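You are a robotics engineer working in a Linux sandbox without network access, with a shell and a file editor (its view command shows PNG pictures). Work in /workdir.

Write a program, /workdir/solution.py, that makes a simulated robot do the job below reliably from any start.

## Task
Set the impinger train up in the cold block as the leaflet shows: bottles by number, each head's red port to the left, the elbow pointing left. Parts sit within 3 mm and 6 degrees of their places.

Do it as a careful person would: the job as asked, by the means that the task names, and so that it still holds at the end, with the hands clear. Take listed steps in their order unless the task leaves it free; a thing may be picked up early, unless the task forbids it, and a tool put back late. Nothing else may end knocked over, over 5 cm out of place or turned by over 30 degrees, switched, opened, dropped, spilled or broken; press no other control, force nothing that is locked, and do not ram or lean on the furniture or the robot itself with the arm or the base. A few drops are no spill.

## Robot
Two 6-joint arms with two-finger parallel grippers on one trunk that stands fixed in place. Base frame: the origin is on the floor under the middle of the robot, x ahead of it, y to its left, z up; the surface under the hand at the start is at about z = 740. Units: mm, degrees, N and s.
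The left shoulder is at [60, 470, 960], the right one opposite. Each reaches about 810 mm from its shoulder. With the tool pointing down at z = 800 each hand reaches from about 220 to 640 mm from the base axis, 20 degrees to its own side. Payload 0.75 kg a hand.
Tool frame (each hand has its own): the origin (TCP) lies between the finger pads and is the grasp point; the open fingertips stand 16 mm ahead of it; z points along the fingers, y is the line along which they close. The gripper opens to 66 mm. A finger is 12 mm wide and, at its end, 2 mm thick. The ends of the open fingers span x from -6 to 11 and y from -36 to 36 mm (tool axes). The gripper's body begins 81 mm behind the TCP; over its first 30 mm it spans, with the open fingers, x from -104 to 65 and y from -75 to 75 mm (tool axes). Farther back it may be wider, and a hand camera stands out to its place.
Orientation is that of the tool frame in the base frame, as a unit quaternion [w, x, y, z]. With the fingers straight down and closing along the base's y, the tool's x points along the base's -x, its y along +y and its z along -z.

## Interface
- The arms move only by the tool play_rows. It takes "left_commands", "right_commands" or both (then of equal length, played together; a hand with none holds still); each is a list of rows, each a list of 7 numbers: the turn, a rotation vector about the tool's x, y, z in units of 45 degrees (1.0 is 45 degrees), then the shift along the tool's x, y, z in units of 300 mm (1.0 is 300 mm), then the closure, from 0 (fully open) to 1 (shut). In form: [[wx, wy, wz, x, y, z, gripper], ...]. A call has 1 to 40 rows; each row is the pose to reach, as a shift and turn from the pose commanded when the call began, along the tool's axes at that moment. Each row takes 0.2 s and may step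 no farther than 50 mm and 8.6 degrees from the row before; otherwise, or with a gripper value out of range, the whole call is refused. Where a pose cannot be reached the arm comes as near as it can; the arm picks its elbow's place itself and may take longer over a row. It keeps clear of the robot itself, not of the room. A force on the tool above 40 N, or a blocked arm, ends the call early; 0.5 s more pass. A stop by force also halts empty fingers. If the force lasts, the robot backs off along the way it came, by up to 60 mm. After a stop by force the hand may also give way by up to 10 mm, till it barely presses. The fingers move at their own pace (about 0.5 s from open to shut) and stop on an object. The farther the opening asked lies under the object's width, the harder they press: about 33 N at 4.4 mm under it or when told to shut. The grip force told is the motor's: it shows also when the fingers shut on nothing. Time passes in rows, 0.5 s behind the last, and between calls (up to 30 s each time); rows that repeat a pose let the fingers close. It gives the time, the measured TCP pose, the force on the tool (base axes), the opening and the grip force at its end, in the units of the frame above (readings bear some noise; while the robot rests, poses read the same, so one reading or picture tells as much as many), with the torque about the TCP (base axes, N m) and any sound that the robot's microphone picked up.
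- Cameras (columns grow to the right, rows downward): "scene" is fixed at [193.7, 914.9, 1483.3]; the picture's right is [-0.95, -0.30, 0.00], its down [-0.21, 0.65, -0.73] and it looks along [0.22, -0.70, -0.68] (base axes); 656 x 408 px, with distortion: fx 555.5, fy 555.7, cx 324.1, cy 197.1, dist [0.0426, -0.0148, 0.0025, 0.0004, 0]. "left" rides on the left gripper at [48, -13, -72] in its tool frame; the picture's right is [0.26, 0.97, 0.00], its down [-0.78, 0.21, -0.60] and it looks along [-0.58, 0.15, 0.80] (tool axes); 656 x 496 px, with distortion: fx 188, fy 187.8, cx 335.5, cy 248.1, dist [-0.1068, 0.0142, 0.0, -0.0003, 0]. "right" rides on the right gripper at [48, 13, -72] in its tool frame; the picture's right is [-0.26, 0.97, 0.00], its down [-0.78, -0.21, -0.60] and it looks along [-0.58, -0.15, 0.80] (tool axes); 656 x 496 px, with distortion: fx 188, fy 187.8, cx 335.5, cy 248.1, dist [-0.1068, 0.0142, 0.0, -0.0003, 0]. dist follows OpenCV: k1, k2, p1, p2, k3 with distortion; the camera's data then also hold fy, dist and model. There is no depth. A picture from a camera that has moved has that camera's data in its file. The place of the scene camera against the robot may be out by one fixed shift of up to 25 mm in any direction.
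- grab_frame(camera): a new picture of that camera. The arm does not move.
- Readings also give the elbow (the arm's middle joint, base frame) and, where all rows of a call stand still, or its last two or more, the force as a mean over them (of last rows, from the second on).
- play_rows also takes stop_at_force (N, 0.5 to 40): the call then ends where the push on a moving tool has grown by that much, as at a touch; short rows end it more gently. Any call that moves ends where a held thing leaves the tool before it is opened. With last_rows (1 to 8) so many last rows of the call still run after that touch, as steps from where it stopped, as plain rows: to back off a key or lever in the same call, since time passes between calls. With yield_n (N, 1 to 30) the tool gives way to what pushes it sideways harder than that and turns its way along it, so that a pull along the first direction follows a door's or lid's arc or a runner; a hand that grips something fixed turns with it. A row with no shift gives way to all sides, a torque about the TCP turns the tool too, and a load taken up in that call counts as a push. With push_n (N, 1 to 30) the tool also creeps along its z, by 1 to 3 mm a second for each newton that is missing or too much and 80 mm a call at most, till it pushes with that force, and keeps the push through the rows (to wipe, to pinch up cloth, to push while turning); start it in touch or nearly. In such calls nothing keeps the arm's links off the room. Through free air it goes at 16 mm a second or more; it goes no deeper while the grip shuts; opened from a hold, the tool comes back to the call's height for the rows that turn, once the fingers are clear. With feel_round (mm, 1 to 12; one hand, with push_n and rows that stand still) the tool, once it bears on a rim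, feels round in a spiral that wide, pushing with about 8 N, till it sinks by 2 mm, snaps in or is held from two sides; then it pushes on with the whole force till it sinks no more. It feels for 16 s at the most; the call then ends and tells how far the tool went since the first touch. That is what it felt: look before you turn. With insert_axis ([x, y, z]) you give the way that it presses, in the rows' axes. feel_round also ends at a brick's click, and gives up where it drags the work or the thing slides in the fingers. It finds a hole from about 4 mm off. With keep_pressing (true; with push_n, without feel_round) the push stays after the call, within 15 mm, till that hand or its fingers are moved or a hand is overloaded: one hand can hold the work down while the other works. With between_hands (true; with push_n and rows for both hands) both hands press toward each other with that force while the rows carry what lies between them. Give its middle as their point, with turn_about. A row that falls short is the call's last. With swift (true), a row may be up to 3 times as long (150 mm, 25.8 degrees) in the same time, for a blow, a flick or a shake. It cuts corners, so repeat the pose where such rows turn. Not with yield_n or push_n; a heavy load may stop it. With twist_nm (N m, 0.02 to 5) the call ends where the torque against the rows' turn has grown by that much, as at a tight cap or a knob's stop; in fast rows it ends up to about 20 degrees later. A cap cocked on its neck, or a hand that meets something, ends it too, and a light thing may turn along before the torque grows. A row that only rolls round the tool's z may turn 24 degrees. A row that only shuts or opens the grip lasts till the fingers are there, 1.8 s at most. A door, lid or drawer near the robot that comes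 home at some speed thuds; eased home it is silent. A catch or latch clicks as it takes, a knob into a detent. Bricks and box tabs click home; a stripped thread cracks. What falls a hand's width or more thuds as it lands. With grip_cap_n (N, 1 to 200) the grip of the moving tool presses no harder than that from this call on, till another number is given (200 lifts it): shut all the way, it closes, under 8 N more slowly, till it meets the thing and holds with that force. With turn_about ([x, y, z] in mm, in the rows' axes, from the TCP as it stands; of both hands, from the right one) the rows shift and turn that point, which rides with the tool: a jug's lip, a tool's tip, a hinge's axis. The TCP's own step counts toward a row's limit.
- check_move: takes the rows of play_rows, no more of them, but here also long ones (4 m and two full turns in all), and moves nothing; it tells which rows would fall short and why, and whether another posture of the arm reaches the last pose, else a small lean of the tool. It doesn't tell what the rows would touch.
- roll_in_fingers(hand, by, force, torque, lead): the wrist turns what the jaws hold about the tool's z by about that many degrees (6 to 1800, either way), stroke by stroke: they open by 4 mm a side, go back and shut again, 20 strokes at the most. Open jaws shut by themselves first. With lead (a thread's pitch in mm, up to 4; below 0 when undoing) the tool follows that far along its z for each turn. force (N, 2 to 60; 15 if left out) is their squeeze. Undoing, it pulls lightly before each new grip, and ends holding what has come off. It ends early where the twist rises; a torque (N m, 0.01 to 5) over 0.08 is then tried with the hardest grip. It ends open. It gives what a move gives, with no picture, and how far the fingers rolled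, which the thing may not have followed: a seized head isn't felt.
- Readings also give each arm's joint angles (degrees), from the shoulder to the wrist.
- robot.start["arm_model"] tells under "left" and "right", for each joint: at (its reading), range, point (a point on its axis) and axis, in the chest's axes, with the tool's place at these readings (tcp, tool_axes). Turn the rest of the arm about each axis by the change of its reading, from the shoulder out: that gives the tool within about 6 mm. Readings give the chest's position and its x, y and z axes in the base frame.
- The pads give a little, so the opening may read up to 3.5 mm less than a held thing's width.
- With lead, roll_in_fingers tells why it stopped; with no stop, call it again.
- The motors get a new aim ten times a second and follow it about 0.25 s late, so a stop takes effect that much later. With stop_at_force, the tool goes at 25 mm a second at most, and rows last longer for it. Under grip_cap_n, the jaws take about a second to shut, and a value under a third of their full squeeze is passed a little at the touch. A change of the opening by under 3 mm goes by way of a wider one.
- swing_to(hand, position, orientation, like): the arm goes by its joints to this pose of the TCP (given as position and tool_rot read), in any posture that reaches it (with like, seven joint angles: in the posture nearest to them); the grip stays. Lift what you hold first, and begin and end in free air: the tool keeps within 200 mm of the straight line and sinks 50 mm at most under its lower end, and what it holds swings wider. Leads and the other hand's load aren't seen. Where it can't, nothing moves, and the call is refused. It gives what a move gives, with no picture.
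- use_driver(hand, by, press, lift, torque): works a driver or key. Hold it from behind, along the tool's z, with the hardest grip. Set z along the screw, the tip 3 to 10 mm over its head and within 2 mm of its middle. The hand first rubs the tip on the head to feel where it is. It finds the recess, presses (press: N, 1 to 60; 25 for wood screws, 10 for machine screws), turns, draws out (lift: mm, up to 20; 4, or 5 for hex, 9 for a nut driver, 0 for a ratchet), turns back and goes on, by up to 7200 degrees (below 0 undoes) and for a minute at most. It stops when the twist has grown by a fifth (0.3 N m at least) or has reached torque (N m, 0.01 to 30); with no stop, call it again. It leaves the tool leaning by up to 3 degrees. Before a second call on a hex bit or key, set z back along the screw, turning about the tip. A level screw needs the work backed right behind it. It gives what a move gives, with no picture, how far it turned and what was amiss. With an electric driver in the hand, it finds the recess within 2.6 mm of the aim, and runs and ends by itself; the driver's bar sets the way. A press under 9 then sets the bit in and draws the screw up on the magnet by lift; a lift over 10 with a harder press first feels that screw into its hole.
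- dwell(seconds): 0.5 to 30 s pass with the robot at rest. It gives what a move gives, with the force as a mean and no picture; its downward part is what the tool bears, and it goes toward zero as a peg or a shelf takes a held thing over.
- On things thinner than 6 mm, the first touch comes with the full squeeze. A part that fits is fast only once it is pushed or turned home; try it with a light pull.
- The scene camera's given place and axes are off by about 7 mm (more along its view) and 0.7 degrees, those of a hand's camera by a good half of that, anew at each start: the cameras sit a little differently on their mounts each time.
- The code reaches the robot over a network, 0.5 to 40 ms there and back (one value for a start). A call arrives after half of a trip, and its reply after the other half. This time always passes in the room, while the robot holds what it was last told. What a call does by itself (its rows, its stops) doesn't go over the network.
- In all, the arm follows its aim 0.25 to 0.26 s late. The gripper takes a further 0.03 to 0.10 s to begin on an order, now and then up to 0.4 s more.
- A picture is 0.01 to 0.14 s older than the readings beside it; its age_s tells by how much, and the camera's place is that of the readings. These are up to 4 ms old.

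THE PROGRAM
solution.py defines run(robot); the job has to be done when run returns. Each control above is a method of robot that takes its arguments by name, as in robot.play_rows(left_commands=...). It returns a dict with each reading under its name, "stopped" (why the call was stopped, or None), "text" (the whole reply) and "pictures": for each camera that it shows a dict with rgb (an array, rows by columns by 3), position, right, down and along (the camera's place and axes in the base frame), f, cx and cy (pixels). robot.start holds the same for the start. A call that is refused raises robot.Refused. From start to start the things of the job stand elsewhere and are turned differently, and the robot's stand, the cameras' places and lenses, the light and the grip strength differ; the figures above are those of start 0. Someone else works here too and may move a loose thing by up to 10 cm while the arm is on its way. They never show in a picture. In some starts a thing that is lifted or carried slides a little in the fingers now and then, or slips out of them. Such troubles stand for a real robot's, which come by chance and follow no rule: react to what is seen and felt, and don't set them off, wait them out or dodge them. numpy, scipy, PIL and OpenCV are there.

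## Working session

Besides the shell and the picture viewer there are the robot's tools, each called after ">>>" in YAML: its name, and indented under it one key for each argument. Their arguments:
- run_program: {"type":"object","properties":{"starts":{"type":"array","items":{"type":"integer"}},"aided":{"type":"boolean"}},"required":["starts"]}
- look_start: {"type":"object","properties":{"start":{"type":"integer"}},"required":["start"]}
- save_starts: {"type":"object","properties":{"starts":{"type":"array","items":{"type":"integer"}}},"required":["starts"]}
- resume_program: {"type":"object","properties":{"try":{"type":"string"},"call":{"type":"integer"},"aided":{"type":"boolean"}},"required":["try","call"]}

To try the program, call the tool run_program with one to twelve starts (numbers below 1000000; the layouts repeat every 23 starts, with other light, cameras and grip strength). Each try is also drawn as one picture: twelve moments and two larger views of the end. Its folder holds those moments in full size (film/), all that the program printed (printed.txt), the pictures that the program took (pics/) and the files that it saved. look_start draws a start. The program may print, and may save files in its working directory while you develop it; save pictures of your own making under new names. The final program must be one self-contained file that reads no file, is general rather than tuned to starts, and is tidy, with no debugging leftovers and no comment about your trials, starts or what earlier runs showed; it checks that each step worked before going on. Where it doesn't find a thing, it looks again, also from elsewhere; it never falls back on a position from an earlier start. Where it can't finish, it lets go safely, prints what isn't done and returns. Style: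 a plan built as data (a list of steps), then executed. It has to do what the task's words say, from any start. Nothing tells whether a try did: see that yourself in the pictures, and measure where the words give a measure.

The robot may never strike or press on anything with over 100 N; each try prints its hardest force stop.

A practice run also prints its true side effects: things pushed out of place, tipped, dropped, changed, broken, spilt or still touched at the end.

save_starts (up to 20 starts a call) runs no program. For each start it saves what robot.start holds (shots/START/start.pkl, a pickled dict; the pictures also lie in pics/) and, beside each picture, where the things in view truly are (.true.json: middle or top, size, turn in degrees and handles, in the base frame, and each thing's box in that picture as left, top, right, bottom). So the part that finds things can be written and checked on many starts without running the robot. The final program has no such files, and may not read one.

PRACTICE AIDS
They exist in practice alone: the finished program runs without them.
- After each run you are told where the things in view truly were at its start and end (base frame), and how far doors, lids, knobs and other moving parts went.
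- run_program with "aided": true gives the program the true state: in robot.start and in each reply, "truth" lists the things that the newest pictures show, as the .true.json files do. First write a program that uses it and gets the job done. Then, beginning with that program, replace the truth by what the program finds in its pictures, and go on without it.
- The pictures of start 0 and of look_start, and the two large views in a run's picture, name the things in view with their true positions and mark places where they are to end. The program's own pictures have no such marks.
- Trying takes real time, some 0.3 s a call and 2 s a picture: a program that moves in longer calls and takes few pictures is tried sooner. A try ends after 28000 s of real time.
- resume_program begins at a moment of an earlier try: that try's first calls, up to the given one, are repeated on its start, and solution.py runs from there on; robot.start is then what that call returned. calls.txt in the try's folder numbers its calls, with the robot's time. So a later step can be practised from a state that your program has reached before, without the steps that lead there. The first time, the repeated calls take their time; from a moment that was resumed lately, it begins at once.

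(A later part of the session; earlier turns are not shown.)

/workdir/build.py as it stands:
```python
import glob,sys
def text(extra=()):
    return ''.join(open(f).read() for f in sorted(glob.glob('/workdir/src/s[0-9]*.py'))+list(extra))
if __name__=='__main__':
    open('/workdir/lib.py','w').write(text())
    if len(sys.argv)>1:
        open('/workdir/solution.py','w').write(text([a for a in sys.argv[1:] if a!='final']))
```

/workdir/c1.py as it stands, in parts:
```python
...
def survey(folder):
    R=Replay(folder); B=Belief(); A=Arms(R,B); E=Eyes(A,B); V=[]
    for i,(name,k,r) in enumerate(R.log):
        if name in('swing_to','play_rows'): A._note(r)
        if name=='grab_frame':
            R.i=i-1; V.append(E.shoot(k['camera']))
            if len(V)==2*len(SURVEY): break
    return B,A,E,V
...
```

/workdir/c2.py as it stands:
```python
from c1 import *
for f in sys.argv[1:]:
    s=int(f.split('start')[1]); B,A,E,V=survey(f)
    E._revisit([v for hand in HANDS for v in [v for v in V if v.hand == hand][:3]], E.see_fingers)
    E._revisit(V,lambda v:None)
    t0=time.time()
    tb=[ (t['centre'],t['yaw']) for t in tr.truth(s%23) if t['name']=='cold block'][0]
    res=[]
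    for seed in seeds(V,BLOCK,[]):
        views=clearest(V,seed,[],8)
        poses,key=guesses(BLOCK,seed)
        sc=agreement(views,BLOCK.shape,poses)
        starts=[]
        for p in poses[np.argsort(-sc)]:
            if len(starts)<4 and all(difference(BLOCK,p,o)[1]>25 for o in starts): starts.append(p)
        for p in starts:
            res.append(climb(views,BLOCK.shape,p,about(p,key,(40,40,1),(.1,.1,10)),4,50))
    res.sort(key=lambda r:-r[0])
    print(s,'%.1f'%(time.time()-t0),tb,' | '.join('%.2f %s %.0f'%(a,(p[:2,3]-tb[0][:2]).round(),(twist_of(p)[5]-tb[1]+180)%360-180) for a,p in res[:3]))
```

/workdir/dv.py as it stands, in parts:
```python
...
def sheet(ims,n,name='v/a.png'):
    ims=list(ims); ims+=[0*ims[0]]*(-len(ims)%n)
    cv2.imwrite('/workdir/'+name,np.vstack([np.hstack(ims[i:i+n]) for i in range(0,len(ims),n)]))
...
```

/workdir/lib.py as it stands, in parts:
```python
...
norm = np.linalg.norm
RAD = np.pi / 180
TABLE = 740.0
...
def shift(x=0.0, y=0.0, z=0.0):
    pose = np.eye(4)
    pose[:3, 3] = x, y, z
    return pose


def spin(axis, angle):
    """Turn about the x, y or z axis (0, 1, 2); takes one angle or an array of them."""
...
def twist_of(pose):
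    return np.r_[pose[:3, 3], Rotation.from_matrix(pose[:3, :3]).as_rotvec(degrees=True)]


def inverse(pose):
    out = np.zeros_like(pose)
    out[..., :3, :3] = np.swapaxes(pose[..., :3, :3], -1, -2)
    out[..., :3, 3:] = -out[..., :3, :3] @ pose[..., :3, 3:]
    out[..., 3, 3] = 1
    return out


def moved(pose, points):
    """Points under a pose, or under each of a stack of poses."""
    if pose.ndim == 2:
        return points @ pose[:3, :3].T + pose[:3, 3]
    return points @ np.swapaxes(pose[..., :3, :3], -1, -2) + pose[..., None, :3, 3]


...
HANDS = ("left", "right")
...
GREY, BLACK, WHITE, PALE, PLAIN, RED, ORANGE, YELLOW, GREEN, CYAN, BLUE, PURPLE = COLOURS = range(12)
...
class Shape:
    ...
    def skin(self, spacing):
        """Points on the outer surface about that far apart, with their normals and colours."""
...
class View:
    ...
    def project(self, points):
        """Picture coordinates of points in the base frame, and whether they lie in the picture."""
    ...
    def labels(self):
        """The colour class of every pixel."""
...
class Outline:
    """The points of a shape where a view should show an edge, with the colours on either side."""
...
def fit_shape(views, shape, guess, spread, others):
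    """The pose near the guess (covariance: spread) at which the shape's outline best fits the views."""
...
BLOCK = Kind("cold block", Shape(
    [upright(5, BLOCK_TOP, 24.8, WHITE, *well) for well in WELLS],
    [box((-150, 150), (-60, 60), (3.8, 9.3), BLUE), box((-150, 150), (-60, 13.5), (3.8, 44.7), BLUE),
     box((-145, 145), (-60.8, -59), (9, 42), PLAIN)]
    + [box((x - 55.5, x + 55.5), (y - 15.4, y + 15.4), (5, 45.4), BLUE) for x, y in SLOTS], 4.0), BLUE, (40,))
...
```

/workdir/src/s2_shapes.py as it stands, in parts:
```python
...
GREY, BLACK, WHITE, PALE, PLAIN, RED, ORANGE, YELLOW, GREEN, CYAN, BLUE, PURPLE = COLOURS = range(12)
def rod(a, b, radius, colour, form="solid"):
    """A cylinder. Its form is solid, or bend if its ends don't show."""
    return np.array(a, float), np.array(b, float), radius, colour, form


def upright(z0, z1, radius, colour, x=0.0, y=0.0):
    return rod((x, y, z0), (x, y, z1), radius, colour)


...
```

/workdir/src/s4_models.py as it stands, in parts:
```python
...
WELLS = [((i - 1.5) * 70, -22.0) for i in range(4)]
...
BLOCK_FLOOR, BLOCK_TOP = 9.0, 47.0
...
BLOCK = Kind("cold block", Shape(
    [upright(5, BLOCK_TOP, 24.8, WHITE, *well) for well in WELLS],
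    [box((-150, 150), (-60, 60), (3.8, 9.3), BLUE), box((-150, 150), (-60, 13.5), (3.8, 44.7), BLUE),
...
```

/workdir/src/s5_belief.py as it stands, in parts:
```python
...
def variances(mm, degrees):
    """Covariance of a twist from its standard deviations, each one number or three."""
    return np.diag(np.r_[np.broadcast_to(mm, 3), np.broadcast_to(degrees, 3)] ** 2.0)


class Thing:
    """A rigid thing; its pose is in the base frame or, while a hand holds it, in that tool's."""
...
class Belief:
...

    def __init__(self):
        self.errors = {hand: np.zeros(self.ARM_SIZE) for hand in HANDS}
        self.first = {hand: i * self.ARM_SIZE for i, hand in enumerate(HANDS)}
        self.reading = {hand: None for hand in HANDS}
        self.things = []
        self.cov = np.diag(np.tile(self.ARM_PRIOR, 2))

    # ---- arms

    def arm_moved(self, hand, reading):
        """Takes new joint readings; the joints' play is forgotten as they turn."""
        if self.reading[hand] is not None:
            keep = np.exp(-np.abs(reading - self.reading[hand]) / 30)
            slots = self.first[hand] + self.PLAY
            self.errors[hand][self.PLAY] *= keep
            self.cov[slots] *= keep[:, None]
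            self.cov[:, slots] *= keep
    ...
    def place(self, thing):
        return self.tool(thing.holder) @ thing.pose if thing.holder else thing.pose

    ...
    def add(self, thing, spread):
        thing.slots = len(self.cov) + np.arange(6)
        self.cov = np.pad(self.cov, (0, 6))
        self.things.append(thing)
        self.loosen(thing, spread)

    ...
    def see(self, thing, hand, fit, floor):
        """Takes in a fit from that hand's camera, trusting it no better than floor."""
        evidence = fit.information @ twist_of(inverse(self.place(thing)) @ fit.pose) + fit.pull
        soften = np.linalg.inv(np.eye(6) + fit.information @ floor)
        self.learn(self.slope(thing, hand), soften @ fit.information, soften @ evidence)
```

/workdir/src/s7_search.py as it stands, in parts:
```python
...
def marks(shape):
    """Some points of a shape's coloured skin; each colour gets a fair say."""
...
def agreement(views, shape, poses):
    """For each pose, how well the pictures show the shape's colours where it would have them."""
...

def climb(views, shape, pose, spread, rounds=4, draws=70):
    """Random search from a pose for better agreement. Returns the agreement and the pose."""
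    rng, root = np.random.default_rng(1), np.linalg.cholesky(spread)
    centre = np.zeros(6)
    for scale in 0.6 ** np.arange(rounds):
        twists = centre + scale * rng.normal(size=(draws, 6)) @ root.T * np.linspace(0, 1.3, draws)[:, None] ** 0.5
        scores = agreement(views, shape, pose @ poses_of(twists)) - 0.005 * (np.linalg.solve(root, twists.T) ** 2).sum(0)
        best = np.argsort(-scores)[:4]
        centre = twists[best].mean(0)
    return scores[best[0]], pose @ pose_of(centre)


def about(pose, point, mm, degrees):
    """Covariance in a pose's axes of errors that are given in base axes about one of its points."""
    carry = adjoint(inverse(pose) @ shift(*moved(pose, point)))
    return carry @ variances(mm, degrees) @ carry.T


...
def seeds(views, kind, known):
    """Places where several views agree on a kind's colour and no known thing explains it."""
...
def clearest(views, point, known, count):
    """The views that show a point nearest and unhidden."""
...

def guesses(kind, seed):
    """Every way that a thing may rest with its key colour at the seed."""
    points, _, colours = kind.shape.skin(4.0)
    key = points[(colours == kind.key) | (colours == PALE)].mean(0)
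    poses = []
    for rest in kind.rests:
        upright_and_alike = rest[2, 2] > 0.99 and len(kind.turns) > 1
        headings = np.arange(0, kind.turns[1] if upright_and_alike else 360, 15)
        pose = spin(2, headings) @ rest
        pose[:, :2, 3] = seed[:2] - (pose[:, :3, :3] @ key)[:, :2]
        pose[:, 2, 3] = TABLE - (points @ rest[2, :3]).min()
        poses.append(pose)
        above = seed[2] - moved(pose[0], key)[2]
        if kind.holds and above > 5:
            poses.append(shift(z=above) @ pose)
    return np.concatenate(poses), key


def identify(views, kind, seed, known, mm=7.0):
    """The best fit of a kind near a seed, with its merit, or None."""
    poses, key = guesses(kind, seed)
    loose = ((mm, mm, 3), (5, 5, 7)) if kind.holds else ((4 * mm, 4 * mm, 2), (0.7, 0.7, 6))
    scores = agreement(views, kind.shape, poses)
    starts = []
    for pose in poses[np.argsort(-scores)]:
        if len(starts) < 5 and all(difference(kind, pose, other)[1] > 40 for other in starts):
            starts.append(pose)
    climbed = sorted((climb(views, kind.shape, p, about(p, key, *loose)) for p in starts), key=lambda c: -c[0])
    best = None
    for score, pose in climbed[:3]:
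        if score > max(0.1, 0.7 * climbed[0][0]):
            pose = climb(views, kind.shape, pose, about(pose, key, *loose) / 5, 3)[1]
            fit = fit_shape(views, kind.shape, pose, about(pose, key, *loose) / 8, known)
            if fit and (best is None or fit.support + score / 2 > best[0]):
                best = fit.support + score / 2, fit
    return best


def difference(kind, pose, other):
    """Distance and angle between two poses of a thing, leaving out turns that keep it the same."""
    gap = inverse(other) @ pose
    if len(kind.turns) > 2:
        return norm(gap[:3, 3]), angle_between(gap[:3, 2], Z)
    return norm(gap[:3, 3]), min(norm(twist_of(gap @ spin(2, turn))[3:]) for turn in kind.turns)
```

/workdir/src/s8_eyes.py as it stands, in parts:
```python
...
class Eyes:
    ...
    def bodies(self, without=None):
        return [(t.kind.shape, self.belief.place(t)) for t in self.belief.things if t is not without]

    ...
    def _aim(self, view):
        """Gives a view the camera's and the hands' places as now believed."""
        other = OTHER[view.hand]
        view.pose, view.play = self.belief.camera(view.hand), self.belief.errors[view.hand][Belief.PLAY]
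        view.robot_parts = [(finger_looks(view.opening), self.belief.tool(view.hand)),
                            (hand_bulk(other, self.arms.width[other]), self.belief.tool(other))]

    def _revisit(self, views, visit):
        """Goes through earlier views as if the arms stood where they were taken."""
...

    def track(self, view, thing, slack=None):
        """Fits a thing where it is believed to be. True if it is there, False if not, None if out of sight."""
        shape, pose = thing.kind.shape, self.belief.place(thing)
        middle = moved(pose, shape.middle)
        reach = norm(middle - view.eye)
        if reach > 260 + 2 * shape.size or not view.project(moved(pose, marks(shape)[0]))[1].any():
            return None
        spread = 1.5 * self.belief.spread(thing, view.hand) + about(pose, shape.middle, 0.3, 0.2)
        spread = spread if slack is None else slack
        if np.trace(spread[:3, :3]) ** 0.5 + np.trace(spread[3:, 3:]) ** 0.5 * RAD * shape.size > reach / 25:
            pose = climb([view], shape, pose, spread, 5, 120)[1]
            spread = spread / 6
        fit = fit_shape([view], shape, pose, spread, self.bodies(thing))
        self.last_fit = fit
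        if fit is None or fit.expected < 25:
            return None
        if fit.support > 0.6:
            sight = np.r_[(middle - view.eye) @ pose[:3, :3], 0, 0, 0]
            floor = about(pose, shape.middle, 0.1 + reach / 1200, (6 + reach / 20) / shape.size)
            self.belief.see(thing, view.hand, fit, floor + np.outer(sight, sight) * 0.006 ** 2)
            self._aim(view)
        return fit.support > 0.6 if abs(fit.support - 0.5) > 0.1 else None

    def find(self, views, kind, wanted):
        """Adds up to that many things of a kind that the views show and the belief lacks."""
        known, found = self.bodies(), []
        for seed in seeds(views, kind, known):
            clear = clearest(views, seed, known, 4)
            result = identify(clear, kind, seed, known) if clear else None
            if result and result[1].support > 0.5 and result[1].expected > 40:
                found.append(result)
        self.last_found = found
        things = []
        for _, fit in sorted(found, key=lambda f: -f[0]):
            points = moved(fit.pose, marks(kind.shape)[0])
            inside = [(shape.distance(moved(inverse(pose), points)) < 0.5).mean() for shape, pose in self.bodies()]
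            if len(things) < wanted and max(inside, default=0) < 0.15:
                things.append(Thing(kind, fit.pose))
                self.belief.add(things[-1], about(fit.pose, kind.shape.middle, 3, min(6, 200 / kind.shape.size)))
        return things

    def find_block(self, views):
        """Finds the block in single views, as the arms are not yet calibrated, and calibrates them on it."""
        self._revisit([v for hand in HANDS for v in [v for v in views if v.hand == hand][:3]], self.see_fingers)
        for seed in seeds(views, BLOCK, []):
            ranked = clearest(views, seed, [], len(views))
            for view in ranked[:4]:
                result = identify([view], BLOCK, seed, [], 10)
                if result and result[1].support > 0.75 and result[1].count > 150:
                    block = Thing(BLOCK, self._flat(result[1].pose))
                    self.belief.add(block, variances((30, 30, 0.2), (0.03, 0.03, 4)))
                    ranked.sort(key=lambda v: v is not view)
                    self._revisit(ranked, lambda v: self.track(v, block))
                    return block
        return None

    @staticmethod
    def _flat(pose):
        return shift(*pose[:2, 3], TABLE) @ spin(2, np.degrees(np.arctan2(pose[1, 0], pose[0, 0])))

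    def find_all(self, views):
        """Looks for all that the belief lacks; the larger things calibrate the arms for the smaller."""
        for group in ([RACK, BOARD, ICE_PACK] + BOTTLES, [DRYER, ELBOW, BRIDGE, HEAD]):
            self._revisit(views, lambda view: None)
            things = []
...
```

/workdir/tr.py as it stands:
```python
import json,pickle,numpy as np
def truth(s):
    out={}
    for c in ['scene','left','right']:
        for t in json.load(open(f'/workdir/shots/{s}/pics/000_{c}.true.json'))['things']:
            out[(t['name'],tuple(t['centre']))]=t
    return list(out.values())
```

View /workdir/v/a.png

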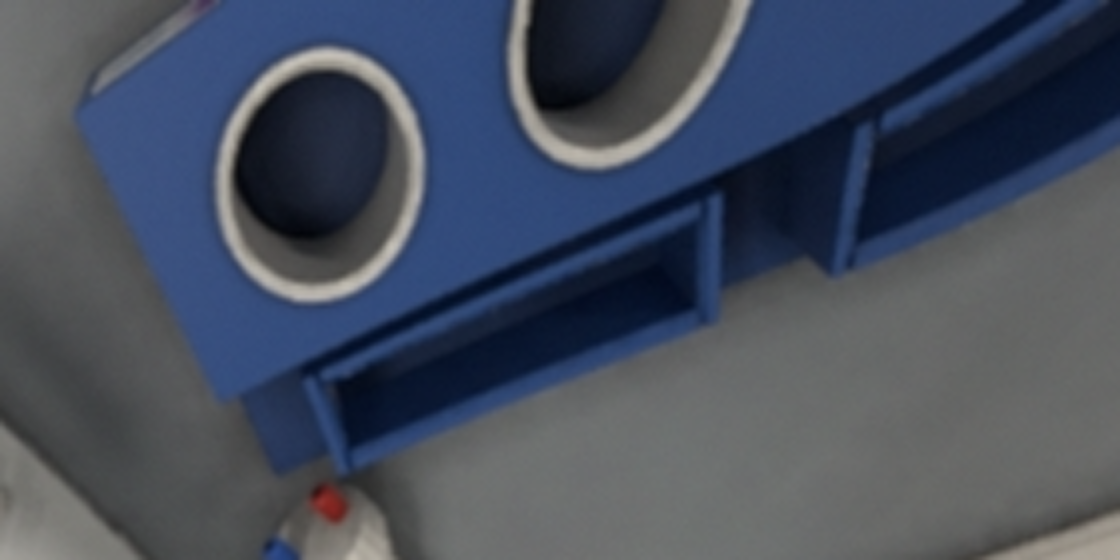

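```bash
cd /workdir && export OMP_NUM_THREADS=1 && python - <<'E'
import re
def sub(f,a,b):
    s=open(f).read(); assert s.count(a)==1,(f,a,s.count(a)); open(f,'w').write(s.replace(a,b))
sub('src/s2_shapes.py','''Its form is solid, or bend if its ends don't show."""''','''Its form is solid, tube if its ends are open, or bend if they don't show."""''')
sub('src/s4_models.py','[upright(5, BLOCK_TOP, 24.8, WHITE, *well) for well in WELLS]','[rod((*well, 5), (*well, BLOCK_TOP), 24.8, WHITE, "tube") for well in WELLS]')
E
cat > ed.py <<'E'
def sub(f,a,b):
    f='/workdir/'+f
    s=open(f).read(); assert s.count(a)==1,(f,a,s.count(a)); open(f,'w').write(s.replace(a,b))
def between(f,a,b,new):
    """replace from the start of a up to (not including) b; b None = to the end"""
    f='/workdir/'+f
    s=open(f).read(); assert s.count(a)==1,(f,a,s.count(a)); i=s.index(a); j=len(s) if b is None else s.index(b,i+1)
    open(f,'w').write(s[:i]+new+s[j:])
E
python build.py; python c2.py runs/011_start*
```

```text
0 0.8 ([512.0, 228.0, 763.0], -99.0) 0.08 [ 44. -33.] 166 | 0.08 [ 25. -18.] -3 | 0.07 [ 42. -51.] -172
13 0.8 ([539.0, 131.0, 763.0], 102.0) 0.44 [24. -4.] -4 | 0.44 [ 25. -10.] 5 | 0.21 [ 9. -0.] 174
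14 0.7 ([505.0, -35.0, 763.0], -90.0) 0.18 [-9.  0.] 1 | 0.12 [-17.  -4.] 11 | 0.08 [37. -3.] -180
15 0.8 ([514.0, 58.0, 763.0], -98.0) 0.27 [-5. -5.] 0 | 0.17 [-11. -13.] -9 | 0.08 [  9. -25.] 171
19 0.7 ([505.0, -35.0, 763.0], -90.0) 0.23 [ -1. -10.] 1 | 0.17 [ 8. -0.] 12 | 0.15 [ 41. -27.] -176
2 0.8 ([455.0, 115.0, 763.0], -90.0) 0.18 [0. 8.] 3 | 0.08 [ 38. -54.] 172 | 0.07 [ 51. -34.] -170
22 0.8 ([489.0, -35.0, 763.0], -90.0) 0.25 [ 5. -8.] 3 | 0.20 [-7.  0.] 14 | 0.12 [ 22. -19.] 167
4 0.8 ([505.0, 65.0, 763.0], -90.0) 0.22 [1. 5.] 2 | 0.13 [37.  0.] 177 | 0.12 [-19.  -1.] 18
5 0.8 ([495.0, 120.0, 763.0], -33.0) 0.18 [-8. 23.] 3 | 0.13 [-7. 15.] 14 | 0.10 [ 2. 29.] -158
7 0.6 ([478.0, 155.0, 763.0], -85.0) 0.23 [ 2. -1.] -1 | 0.09 [  6. -13.] 161 | 0.08 [ 52. -26.] -173
8 0.8 ([504.0, 12.0, 763.0], -82.0) 0.24 [-5.  4.] 2 | 0.11 [-8. -0.] -11 | 0.05 [11. -4.] 178
9 0.7 ([566.0, -54.0, 763.0], -82.0) 0.29 [6. 5.] 1 | 0.22 [ 7. 12.] 7 | 0.06 [33. 21.] -163
```

```bash
cd /workdir && export OMP_NUM_THREADS=1 && python - <<'E'
from ed import *
between('src/s7_search.py','def identify(','def difference(','''def rough_poses(views, kind, seed, mm, degrees):
    """Poses near a seed that agree best with the views' colours, best first, with their scores."""
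    poses, key = guesses(kind, seed)
    starts = []
    for pose in poses[np.argsort(-agreement(views, kind.shape, poses))]:
        if len(starts) < 5 and all(difference(kind, pose, other)[1] > 40 for other in starts):
            starts.append(pose)
    return sorted((climb(views, kind.shape, p, about(p, key, mm, degrees)) for p in starts), key=lambda c: -c[0])


def identify(views, kind, seed, known):
    """The best fit of a kind near a seed, with its merit, or None."""
    loose = ((7, 7, 3), (5, 5, 7)) if kind.holds else ((28, 28, 2), (0.7, 0.7, 6))
    rough, best = rough_poses(views, kind, seed, *loose), None
    for score, pose in rough[:3]:
        if score > max(0.1, 0.7 * rough[0][0]):
            spread = about(pose, key_point(kind), *loose)
            fit = fit_shape(views, kind.shape, climb(views, kind.shape, pose, spread / 5, 3)[1], spread / 8, known)
            if fit and (best is None or fit.support + score / 2 > best[0]):
                best = fit.support + score / 2, fit
    return best


''')
between('src/s7_search.py','def guesses(','    poses = []','''def key_point(kind):
    points, _, colours = kind.shape.skin(4.0)
    return points[(colours == kind.key) | (colours == PALE)].mean(0)


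def guesses(kind, seed):
    """Every way that a thing may rest with its key colour at the seed."""
    points, key = kind.shape.skin(4.0)[0], key_point(kind)
''')
between('src/s8_eyes.py','    def find_block(','    @staticmethod','''    def find_block(self, views):
        """Finds the block roughly in all views, then calibrates the arms on it view by view."""
        belief = self.belief
        self._revisit([v for hand in HANDS for v in [v for v in views if v.hand == hand][:3]], self.see_fingers)
        self._revisit(views, lambda view: None)
        rough = [found for seed in seeds(views, BLOCK, [])
                 for found in rough_poses(clearest(views, seed, [], 8) or views, BLOCK, seed, (40, 40, 1), (0.1, 0.1, 10))]
        before = belief.snapshot()
        for _, pose in sorted(rough, key=lambda c: -c[0])[:5]:
            block, verdicts = Thing(BLOCK, self._flat(pose)), []
            belief.add(block, variances((20, 20, 0.2), (0.03, 0.03, 4)))
            ranked = clearest(views, pose[:3, 3], [], len(views))
            self._revisit(ranked, lambda view: verdicts.append(self.track(view, block)))
            self.verdicts = verdicts
            if verdicts.count(True) > 2 + 2 * verdicts.count(False):
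                return block
            belief.restore(before)
            self._revisit(views, lambda view: None)
        return None

''')
sub('src/s5_belief.py','''    # ---- arms
''','''    def snapshot(self):
        return {hand: e.copy() for hand, e in self.errors.items()}, self.cov.copy(), [(t, t.pose) for t in self.things]

    def restore(self, snapshot):
        errors, cov, poses = snapshot
        self.errors, self.cov = {hand: e.copy() for hand, e in errors.items()}, cov.copy()
        self.things = [thing for thing, _ in poses]
        for thing, pose in poses:
            thing.pose = pose

    # ---- arms
''')
E
python build.py; cat > c2.py <<'E'
from c1 import *
for f in sys.argv[1:]:
    s=int(f.split('start')[1]); B,A,E,V=survey(f); t0=time.time()
    tb=[ (t['centre'],t['yaw']) for t in tr.truth(s%23) if t['name']=='cold block'][0]
    b=E.find_block(V)
    print(s,'%.1f'%(time.time()-t0),''.join({True:'T',False:'F',None:'-'}[v] for v in E.verdicts), b and ((b.pose[:2,3]-tb[0][:2]).round(),round((twist_of(b.pose)[5]-tb[1]+180)%360-180,1), np.sqrt(np.diag(B.spread(b)))))
E
python c2.py runs/011_start*
```

```text
0 2.5 FFFFFF None
13 1.4 -TTTTT (array([-6.,  0.]), np.float64(-0.5), array([3.91, 2.37, 0.2 , 0.03, 0.03, 0.3 ]))
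14 1.2 TTTTT- (array([4., 7.]), np.float64(0.1), array([3.26, 2.14, 0.2 , 0.03, 0.03, 0.27]))
15 1.2 TTTT (array([0., 2.]), np.float64(0.6), array([4.93, 3.76, 0.2 , 0.03, 0.03, 0.54]))
19 1.2 TTTTT- (array([-2.,  4.]), np.float64(0.1), array([3.4 , 2.59, 0.2 , 0.03, 0.03, 0.31]))
2 1.3 TTTTT (array([3., 0.]), np.float64(0.1), array([2.88, 2.19, 0.2 , 0.03, 0.03, 0.3 ]))
22 1.2 TTT-T- (array([1., 0.]), np.float64(0.8), array([4.24, 2.67, 0.2 , 0.03, 0.03, 0.37]))
4 1.3 TTTT- (array([ 5., -1.]), np.float64(0.0), array([4.57, 4.08, 0.2 , 0.03, 0.03, 0.55]))
5 1.3 TTTTTT- (array([ 8., -3.]), np.float64(-0.2), array([2.24, 3.11, 0.2 , 0.03, 0.03, 0.31]))
7 1.0 TTTTT- (array([0., 2.]), np.float64(0.0), array([2.98, 2.11, 0.2 , 0.03, 0.03, 0.29]))
8 1.9 TTTFTT (array([-0., -6.]), np.float64(-1.1), array([3.22, 2.68, 0.2 , 0.03, 0.03, 0.3 ]))
9 1.2 TTTT (array([-3.,  2.]), np.float64(0.8), array([5.63, 3.76, 0.2 , 0.03, 0.03, 0.58]))
```

```bash
cd /workdir && export OMP_NUM_THREADS=1 && cat >> dv.py <<'E'
def overlay(view,items,S=1):
    im=cv2.resize(np.ascontiguousarray(view.rgb[:,:,::-1]),None,fx=S,fy=S,interpolation=cv2.INTER_CUBIC)
    for shape,pose,col in items:
        o=Outline(view,shape,pose,[])
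        for u,v in (view.project(moved(pose,o.points))[0]+.5)*S: cv2.circle(im,(int(u),int(v)),0 if S<2 else 1,col,-1)
    return im
E
cat > c3.py <<'E'
from c1 import *
s=int(sys.argv[1])
B,A,E,V=survey('runs/011_start%d'%s)
E._revisit([v for hand in HANDS for v in [v for v in V if v.hand == hand][:3]], E.see_fingers);E._revisit(V,lambda v:None)
tb=[ (t['centre'],t['yaw']) for t in tr.truth(s%23) if t['name']=='cold block'][0]
P=shift(*tb[0][:2],TABLE)@spin(2,tb[1])
b=Thing(BLOCK,shift(25,-18)@P@spin(2,-3)); B.add(b,variances((20,20,.2),(.03,.03,4)))
ims=[]
def f(v):
    p0=b.pose; sp=1.5*B.spread(b,v.hand)
    sc,pc=climb([v],BLOCK.shape,p0,sp,5,120)
    im=overlay(v,[(BLOCK.shape,p0,(0,0,255)),(BLOCK.shape,pc,(0,255,255))])
    fit=fit_shape([v],BLOCK.shape,pc,sp/6,[])
    print(V.index(v),sc,agreement([v],BLOCK.shape,np.array([P,p0,pc,fit.pose])),fit.support,fit.count)
    ims.append(overlay(v,[(BLOCK.shape,pc,(0,255,255)),(BLOCK.shape,fit.pose,(0,255,0))])[:300])
E._revisit(clearest(V,b.pose[:3,3],[],12),f)
sheet(ims,2)
E
python c3.py 0
```

```text
3 0.5084109551452193 [ 0.23 -0.08  0.5   0.51] 0.995238095233356 209
4 0.533708812911622 [-0.1  -0.04  0.55  0.57] 0.9927007299233843 272
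0 0.19070011322475852 [-0.12 -0.04  0.19  0.22] 0.89855072463117 124
2 0.2742479283195775 [-0.01  0.24  0.23  0.3 ] 0.9653465346486865 195
```

View /workdir/v/a.png

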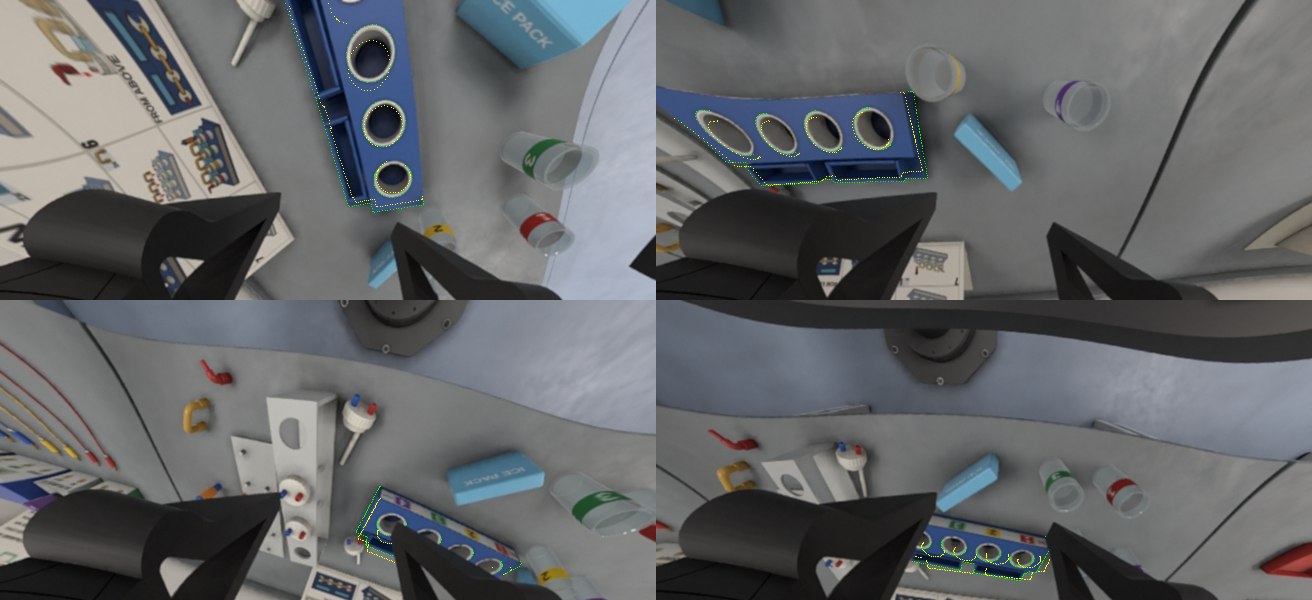

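```bash
cd /workdir && export OMP_NUM_THREADS=1 && cat > c3.py <<'E'
from c1 import *
s=int(sys.argv[1])
B,A,E,V=survey('runs/011_start%d'%s)
t0=E.track
def track(v,t,*a):
    p=twist_of(t.pose); r=t0(v,t,*a); f=E.last_fit; print(V.index(v),p[[0,1,5]],r,f and '%.2f %d'%(f.support,f.count)); return r
E.track=track
E.find_block(V)
E
python c3.py 0
```

```text
3 [556.09 199.29  72.6 ] False 0.35 126
4 [556.09 199.29  72.6 ] False 0.25 35
0 [556.09 199.29  72.6 ] None 0.55 112
1 [556.09 199.29  72.6 ] False 0.37 82
2 [556.09 199.29  72.6 ] False 0.28 85
3 [559.45 196.95  86.  ] False 0.08 28
4 [559.45 196.95  86.  ] False 0.14 23
2 [559.45 196.95  86.  ] False 0.19 61
1 [559.45 196.95  86.  ] False 0.14 26
0 [559.45 196.95  86.  ] False 0.21 45
3 [ 538.53  212.29 -107.17] None 0.49 115
4 [ 538.53  212.29 -107.17] True 0.99 274
0 [ 480.06  234.48 -105.3 ] False 0.11 25
2 [ 480.06  234.48 -105.3 ] False 0.24 46
3 [512.04 212.7  -86.86] False 0.13 33
4 [512.04 212.7  -86.86] None 0.55 152
2 [512.04 212.7  -86.86] True 0.96 194
0 [ 511.    219.82 -101.7 ] True 0.91 125
0 [ 490.39  196.79 -152.18] False 0.16 17
2 [ 490.39  196.79 -152.18] False 0.15 35
4 [ 490.39  196.79 -152.18] False 0.28 41
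7 [ 490.39  196.79 -152.18] False 0.07 20
3 [ 490.39  196.79 -152.18] False 0.09 16
6 [ 490.39  196.79 -152.18] False 0.05 11
```

```bash
cd /workdir && export OMP_NUM_THREADS=1 && python - <<'E'
from ed import *
between('src/s8_eyes.py','    def track(','        self.last_fit','''    def fit(self, view, thing, spread):
        """The thing's outline fitted near where it is believed to be, or None if it is out of sight."""
        shape, pose = thing.kind.shape, self.belief.place(thing)
        reach = norm(moved(pose, shape.middle) - view.eye)
        if reach > 260 + 2 * shape.size or not view.project(moved(pose, marks(shape)[0]))[1].any():
            return None
        others = self.bodies(thing)
        if np.trace(spread[:3, :3]) ** 0.5 + np.trace(spread[3:, 3:]) ** 0.5 * RAD * shape.size < reach / 25:
            return fit_shape([view], shape, pose, spread, others)
        best = None
        for seed, scale in enumerate((1, 2, 4)):
            start = climb([view], shape, pose, scale * spread, 5 + seed, 120, seed)[1]
            fit = fit_shape([view], shape, start, spread / 4, others)
            best = fit if best is None or (fit and fit.support > best.support) else best
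            if best is None or best.support > 0.8:
                break
        return best

    def track(self, view, thing, slack=None):
        """Fits a thing where it is believed to be. True if it is there, False if not, None if out of sight."""
        shape, pose = thing.kind.shape, self.belief.place(thing)
        middle = moved(pose, shape.middle)
        reach = norm(middle - view.eye)
        spread = 1.5 * self.belief.spread(thing, view.hand) + about(pose, shape.middle, 0.3, 0.2)
        fit = self.fit(view, thing, spread if slack is None else slack)
''')
between('src/s8_eyes.py','        before = belief.snapshot()','    @staticmethod','''        loose, fits = variances((25, 25, 0.2), (0.03, 0.03, 6)), []
        for _, pose in sorted(rough, key=lambda c: -c[0])[:4]:
            block = Thing(BLOCK, self._flat(pose))
            for view in clearest(views, pose[:3, 3], [], 3):
                self._revisit([view], lambda v: fits.append((self.fit(v, block, loose + belief.spread(block, v.hand)), v)))
        fits = [(fit, view) for fit, view in fits if fit and fit.support > 0.85 and fit.count > 100]
        if not fits:
            return None
        fit, first = max(fits, key=lambda f: f[0].count * f[0].support ** 4)
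        block = Thing(BLOCK, self._flat(fit.pose))
        belief.add(block, loose)
        self._revisit([first], lambda view: self._take_in(view, block, fit))
        ranked = [view for view in clearest(views, block.pose[:3, 3], [], len(views)) if view is not first]
        self.verdicts = []
        self._revisit(ranked, lambda view: self.verdicts.append(self.track(view, block)))
        return block

''')
between('src/s8_eyes.py','    def track(','    def find(','''    def track(self, view, thing, slack=None):
        """Fits a thing where it is believed to be. True if it is there, False if not, None if unsure."""
        if slack is None:
            slack = 1.5 * self.belief.spread(thing, view.hand) + about(thing.pose, thing.kind.shape.middle, 0.3, 0.2)
        fit = self.fit(view, thing, slack)
        self.last_fit = fit
        if fit is None or fit.expected < 25 or abs(fit.support - 0.53) < 0.12:
            return None
        if fit.support > 0.53:
            self._take_in(view, thing, fit)
        return bool(fit.support > 0.53)

    def _take_in(self, view, thing, fit):
        shape = thing.kind.shape
        sight = np.r_[shape.middle - moved(inverse(fit.pose), view.eye), 0, 0, 0]
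        floor = about(fit.pose, shape.middle, 0.1 + norm(sight) / 1200, (6 + norm(sight) / 20) / shape.size)
        self.belief.see(thing, view.hand, fit, floor + np.outer(sight, sight) * 0.006 ** 2)
        self._aim(view)

''')
sub('src/s7_search.py','rounds=4, draws=70):','rounds=4, draws=70, seed=0):')
sub('src/s7_search.py','np.random.default_rng(1)','np.random.default_rng(seed)')
between('src/s5_belief.py','    def snapshot(','    # ---- arms','')
E
python build.py; python c2.py runs/011_start*
```

```text
0 2.7 TTTT (array([-7., -5.]), np.float64(-0.0), array([4.54, 2.33, 0.2 , 0.03, 0.03, 0.59]))
13 3.3 TTTTTT (array([-6.,  2.]), np.float64(-0.4), array([3.06, 2.46, 0.2 , 0.03, 0.03, 0.32]))
14 2.5 TTTT (array([4., 6.]), np.float64(0.0), array([3.41, 2.56, 0.2 , 0.03, 0.03, 0.32]))
15 3.0 TTTT (array([0., 3.]), np.float64(0.7), array([4.98, 3.64, 0.2 , 0.03, 0.03, 0.55]))
19 2.6 TT-T (array([ 3., -0.]), np.float64(-0.5), array([4.68, 4.18, 0.2 , 0.03, 0.03, 0.55]))
2 3.0 TTTTT (array([3., 0.]), np.float64(0.0), array([2.91, 2.19, 0.2 , 0.03, 0.03, 0.3 ]))
22 2.8 T-T (array([-4.,  3.]), np.float64(1.6), array([5.31, 4.39, 0.2 , 0.03, 0.03, 0.65]))
4 2.9 TTTT- (array([ 6., -0.]), np.float64(0.1), array([3.36, 2.5 , 0.2 , 0.03, 0.03, 0.32]))
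5 2.7 TTTTT-T (array([ 9., -4.]), np.float64(-0.2), array([2.01, 2.8 , 0.2 , 0.03, 0.03, 0.29]))
7 2.9 TTTT (array([0., 2.]), np.float64(0.1), array([2.97, 2.29, 0.2 , 0.03, 0.03, 0.33]))
8 2.9 TTTF (array([5., 2.]), np.float64(0.1), array([4.39, 4.76, 0.2 , 0.03, 0.03, 0.55]))
9 2.7 TTTT (array([ 2., -3.]), np.float64(0.2), array([3.97, 2.85, 0.2 , 0.03, 0.03, 0.36]))
```

```bash
cd /workdir && export OMP_NUM_THREADS=1 && python - <<'E'
from ed import *
sub('src/s8_eyes.py','''        ranked = [view for view in clearest(views, block.pose[:3, 3], [], len(views)) if view is not first]
''','''        ranked = sorted((view for view in views if view is not first), key=lambda view: -shown(view, BLOCK.shape, block.pose))
''')
sub('src/s7_search.py','''def key_point(''','''def shown(view, shape, pose):
    """How much a view shows of a shape: its visible share over its distance squared."""
    uv, inside = view.project(moved(pose, marks(shape)[0]))
    column, row = (uv[inside] + 0.5).astype(int).T
    return (view.labels[row, column] != BLACK).sum() / len(uv) * (300 / norm(moved(pose, shape.middle) - view.eye)) ** 2


def key_point(''')
E
python build.py; python c2.py runs/011_start*
```

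```text
0 3.0 TTTTTTT---- (array([-3., -1.]), np.float64(0.4), array([2.69, 1.66, 0.2 , 0.03, 0.03, 0.33]))
13 3.4 TTTTTT--T-- (array([-6.,  1.]), np.float64(-0.4), array([2.88, 2.42, 0.2 , 0.03, 0.03, 0.31]))
14 2.8 TTTTTTT---- (array([5., 5.]), np.float64(0.2), array([2.91, 2.02, 0.2 , 0.03, 0.03, 0.26]))
15 3.4 TTTTTT-F--- (array([1., 3.]), np.float64(0.6), array([3.2 , 2.29, 0.2 , 0.03, 0.03, 0.31]))
19 2.9 TTT-TTTT--- (array([-2.,  3.]), np.float64(0.1), array([2.95, 2.1 , 0.2 , 0.03, 0.03, 0.27]))
2 3.2 TTTTTT-T--- (array([4., 1.]), np.float64(0.2), array([2.57, 1.86, 0.2 , 0.03, 0.03, 0.25]))
22 3.2 TTT-TT-TT-- (array([1., 3.]), np.float64(0.8), array([2.84, 1.73, 0.2 , 0.03, 0.03, 0.21]))
4 3.4 TTTTTT-T--- (array([3., 1.]), np.float64(-0.3), array([2.85, 1.97, 0.2 , 0.03, 0.03, 0.25]))
5 3.2 TTTTTT-T-T- (array([ 9., -3.]), np.float64(-0.2), array([1.9 , 2.75, 0.2 , 0.03, 0.03, 0.27]))
7 3.3 TTTTTT----- (array([0., 3.]), np.float64(0.1), array([2.61, 1.99, 0.2 , 0.03, 0.03, 0.29]))
8 3.3 TTTTFTTTT-- (array([ 2., -2.]), np.float64(-0.4), array([2.66, 1.9 , 0.2 , 0.03, 0.03, 0.22]))
9 2.9 TTTTTTF---T (array([ 2., -3.]), np.float64(-0.1), array([2.87, 1.89, 0.2 , 0.03, 0.03, 0.23]))
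```

```bash
cd /workdir && export OMP_NUM_THREADS=1 && (python c1.py runs/011_start{0,2,4,5,7,8} > /tmp/a.txt & python c1.py runs/011_start{9,13,14,15,19,22} > /tmp/b.txt; wait); cat /tmp/a.txt /tmp/b.txt | cut -c1-420
```

```text
0 3.3 15.9 med 3.0 head@[420.0, -29.0] e=96 tilt 80/0 dyaw -19; head@[494.0, -25.0] e=155 tilt 80/0 dyaw -19 ['rack', 'peg board']
2 3.3 17.1 med 4.8 bottle 1@[277.0, 315.0] e=4 tilt 0/0 dyaw -0; bottle 2@[476.0, 331.0] e=5 tilt 1/0 dyaw 0; bottle 3@[314.0, 145.0] e=5 tilt 1/0 dyaw -0; bottle 4@[405.0, 449.0] e=5 tilt 1/0 dyaw 0; head@[323.0, 17.0] e=5 tilt 78/79 dyaw 0; head@[408.0, -107.0] e=5 tilt 1/0 dyaw -0; head@[482.0, -101.0] e=70 tilt 1/0 dyaw -0; head@[569.0, -4.0] e=193 tilt 1/79 dyaw 0; bridge@[396.0, -223.0] e=4 tilt 3/0 dyaw -1; br
4 3.3 16.1 med 6.6 cold block@[505.0, 65.0] e=5 tilt 0/0 dyaw -0; bottle 1@[286.0, 237.0] e=4 tilt 1/0 dyaw -0; bottle 2@[456.0, 279.0] e=6 tilt 1/0 dyaw -0; bottle 3@[370.0, 183.0] e=9 tilt 3/0 dyaw -0; bottle 4@[571.0, 465.0] e=6 tilt 2/0 dyaw -0; head@[297.0, -148.0] e=9 tilt 78/79 dyaw 0; head@[402.0, -76.0] e=7 tilt 80/76 dyaw 0; head@[510.0, -160.0] e=142 tilt 80/0 dyaw 115; head@[638.0, -106.0] e=7 tilt 80/79 
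5 3.3 16.0 med 8.9 cold block@[495.0, 120.0] e=8 tilt 0/0 dyaw -0; bottle 1@[351.0, 469.0] e=11 tilt 1/0 dyaw -0; bottle 2@[484.0, 347.0] e=11 tilt 0/0 dyaw -0; bottle 3@[345.0, 307.0] e=9 tilt 0/0 dyaw 0; bottle 4@[575.0, 347.0] e=12 tilt 1/0 dyaw -0; head@[288.0, -118.0] e=5 tilt 78/79 dyaw 0; head@[418.0, -63.0] e=7 tilt 83/83 dyaw 0; head@[561.0, -80.0] e=138 tilt 83/88 dyaw 0; head@[609.0, -63.0] e=185 tilt 83/8
7 3.4 17.7 med 2.5 bottle 1@[285.0, 488.0] e=4 tilt 1/0 dyaw -0; MISSING bottle 3; bridge@[495.0, -304.0] e=4 tilt 1/0 dyaw 0; bridge@[482.0, -242.0] e=5 tilt 1/0 dyaw -0 ['peg board']
8 3.5 18.2 med 3.0 bridge@[622.0, -400.0] e=4 tilt 2/0 dyaw -0 []
9 3.0 15.3 med 3.5 cold block@[566.0, -54.0] e=4 tilt 0/0 dyaw -0; bottle 4@[561.0, 354.0] e=5 tilt 1/0 dyaw -0; bridge@[519.0, -469.0] e=5 tilt 2/0 dyaw 0; bridge@[567.0, -377.0] e=4 tilt 3/0 dyaw 0; bridge@[742.0, -460.0] e=5 tilt 2/0 dyaw -1; ice pack@[570.0, 230.0] e=5 tilt 0/0 dyaw -0 []
13 3.7 14.7 med 7.2 cold block@[539.0, 131.0] e=6 tilt 0/0 dyaw -0; bottle 1@[317.0, 401.0] e=8 tilt 1/0 dyaw 0; bottle 2@[339.0, 157.0] e=7 tilt 1/0 dyaw 0; bottle 3@[386.0, 362.0] e=8 tilt 0/0 dyaw 0; bottle 4@[399.0, 259.0] e=7 tilt 0/0 dyaw -0; head@[336.0, 29.0] e=207 tilt 2/84 dyaw 0; head@[439.0, -85.0] e=67 tilt 2/0 dyaw 1; head@[513.0, -82.0] e=8 tilt 2/0 dyaw 1; head@[587.0, -79.0] e=6 tilt 2/0 dyaw 1; brid
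14 2.9 16.7 med 8.4 cold block@[505.0, -35.0] e=8 tilt 0/0 dyaw 0; bottle 1@[304.0, 217.0] e=7 tilt 1/0 dyaw 0; bottle 2@[393.0, 162.0] e=7 tilt 1/0 dyaw -0; bottle 3@[387.0, 31.0] e=8 tilt 0/0 dyaw 0; bottle 4@[513.0, 241.0] e=7 tilt 0/0 dyaw -0; head@[362.0, -260.0] e=115 tilt 79/0 dyaw -82; head@[409.0, -176.0] e=8 tilt 79/79 dyaw 0; head@[510.0, -260.0] e=11 tilt 2/0 dyaw -0; head@[651.0, -189.0] e=152 tilt 2/92 
15 3.5 17.5 med 3.4 bottle 1@[335.0, 410.0] e=4 tilt 1/0 dyaw -0; bottle 4@[553.0, 406.0] e=4 tilt 1/0 dyaw -0; head@[436.0, -160.0] e=5 tilt 3/0 dyaw -1; head@[584.0, -160.0] e=6 tilt 1/0 dyaw 1; bridge@[469.0, -375.0] e=7 tilt 0/0 dyaw 1; bridge@[609.0, -375.0] e=6 tilt 1/0 dyaw -0; drying tube@[769.0, -306.0] e=5 tilt 1/0 dyaw 0 ['peg board']
19 3.1 18.2 med 3.2 bottle 1@[362.0, 351.0] e=6 tilt 0/0 dyaw -0; bottle 2@[584.0, 225.0] e=5 tilt 1/0 dyaw 0; bottle 4@[391.0, 230.0] e=5 tilt 0/0 dyaw 0; head@[510.0, -260.0] e=170 tilt 79/0 dyaw -29; head@[627.0, -206.0] e=248 tilt 79/79 dyaw 0; elbow@[325.0, -326.0] e=3 tilt 9/0 dyaw -3; ice pack@[469.0, 343.0] e=5 tilt 0/0 dyaw 0 []
22 3.4 18.0 med 5.3 bottle 1@[345.0, 364.0] e=4 tilt 0/0 dyaw 0; head@[329.0, -149.0] e=5 tilt 78/79 dyaw 0; head@[439.0, -265.0] e=166 tilt 78/0 dyaw 26; head@[513.0, -262.0] e=150 tilt 79/0 dyaw -95; head@[651.0, -257.0] e=6 tilt 79/79 dyaw 0; bridge@[618.0, -162.0] e=6 tilt 0/0 dyaw 0; bridge@[591.0, -374.0] e=7 tilt 0/0 dyaw 1; bridge@[555.0, -456.0] e=10 tilt 5/10 dyaw 1; elbow@[314.0, -331.0] e=7 tilt 4/0 dyaw 
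```

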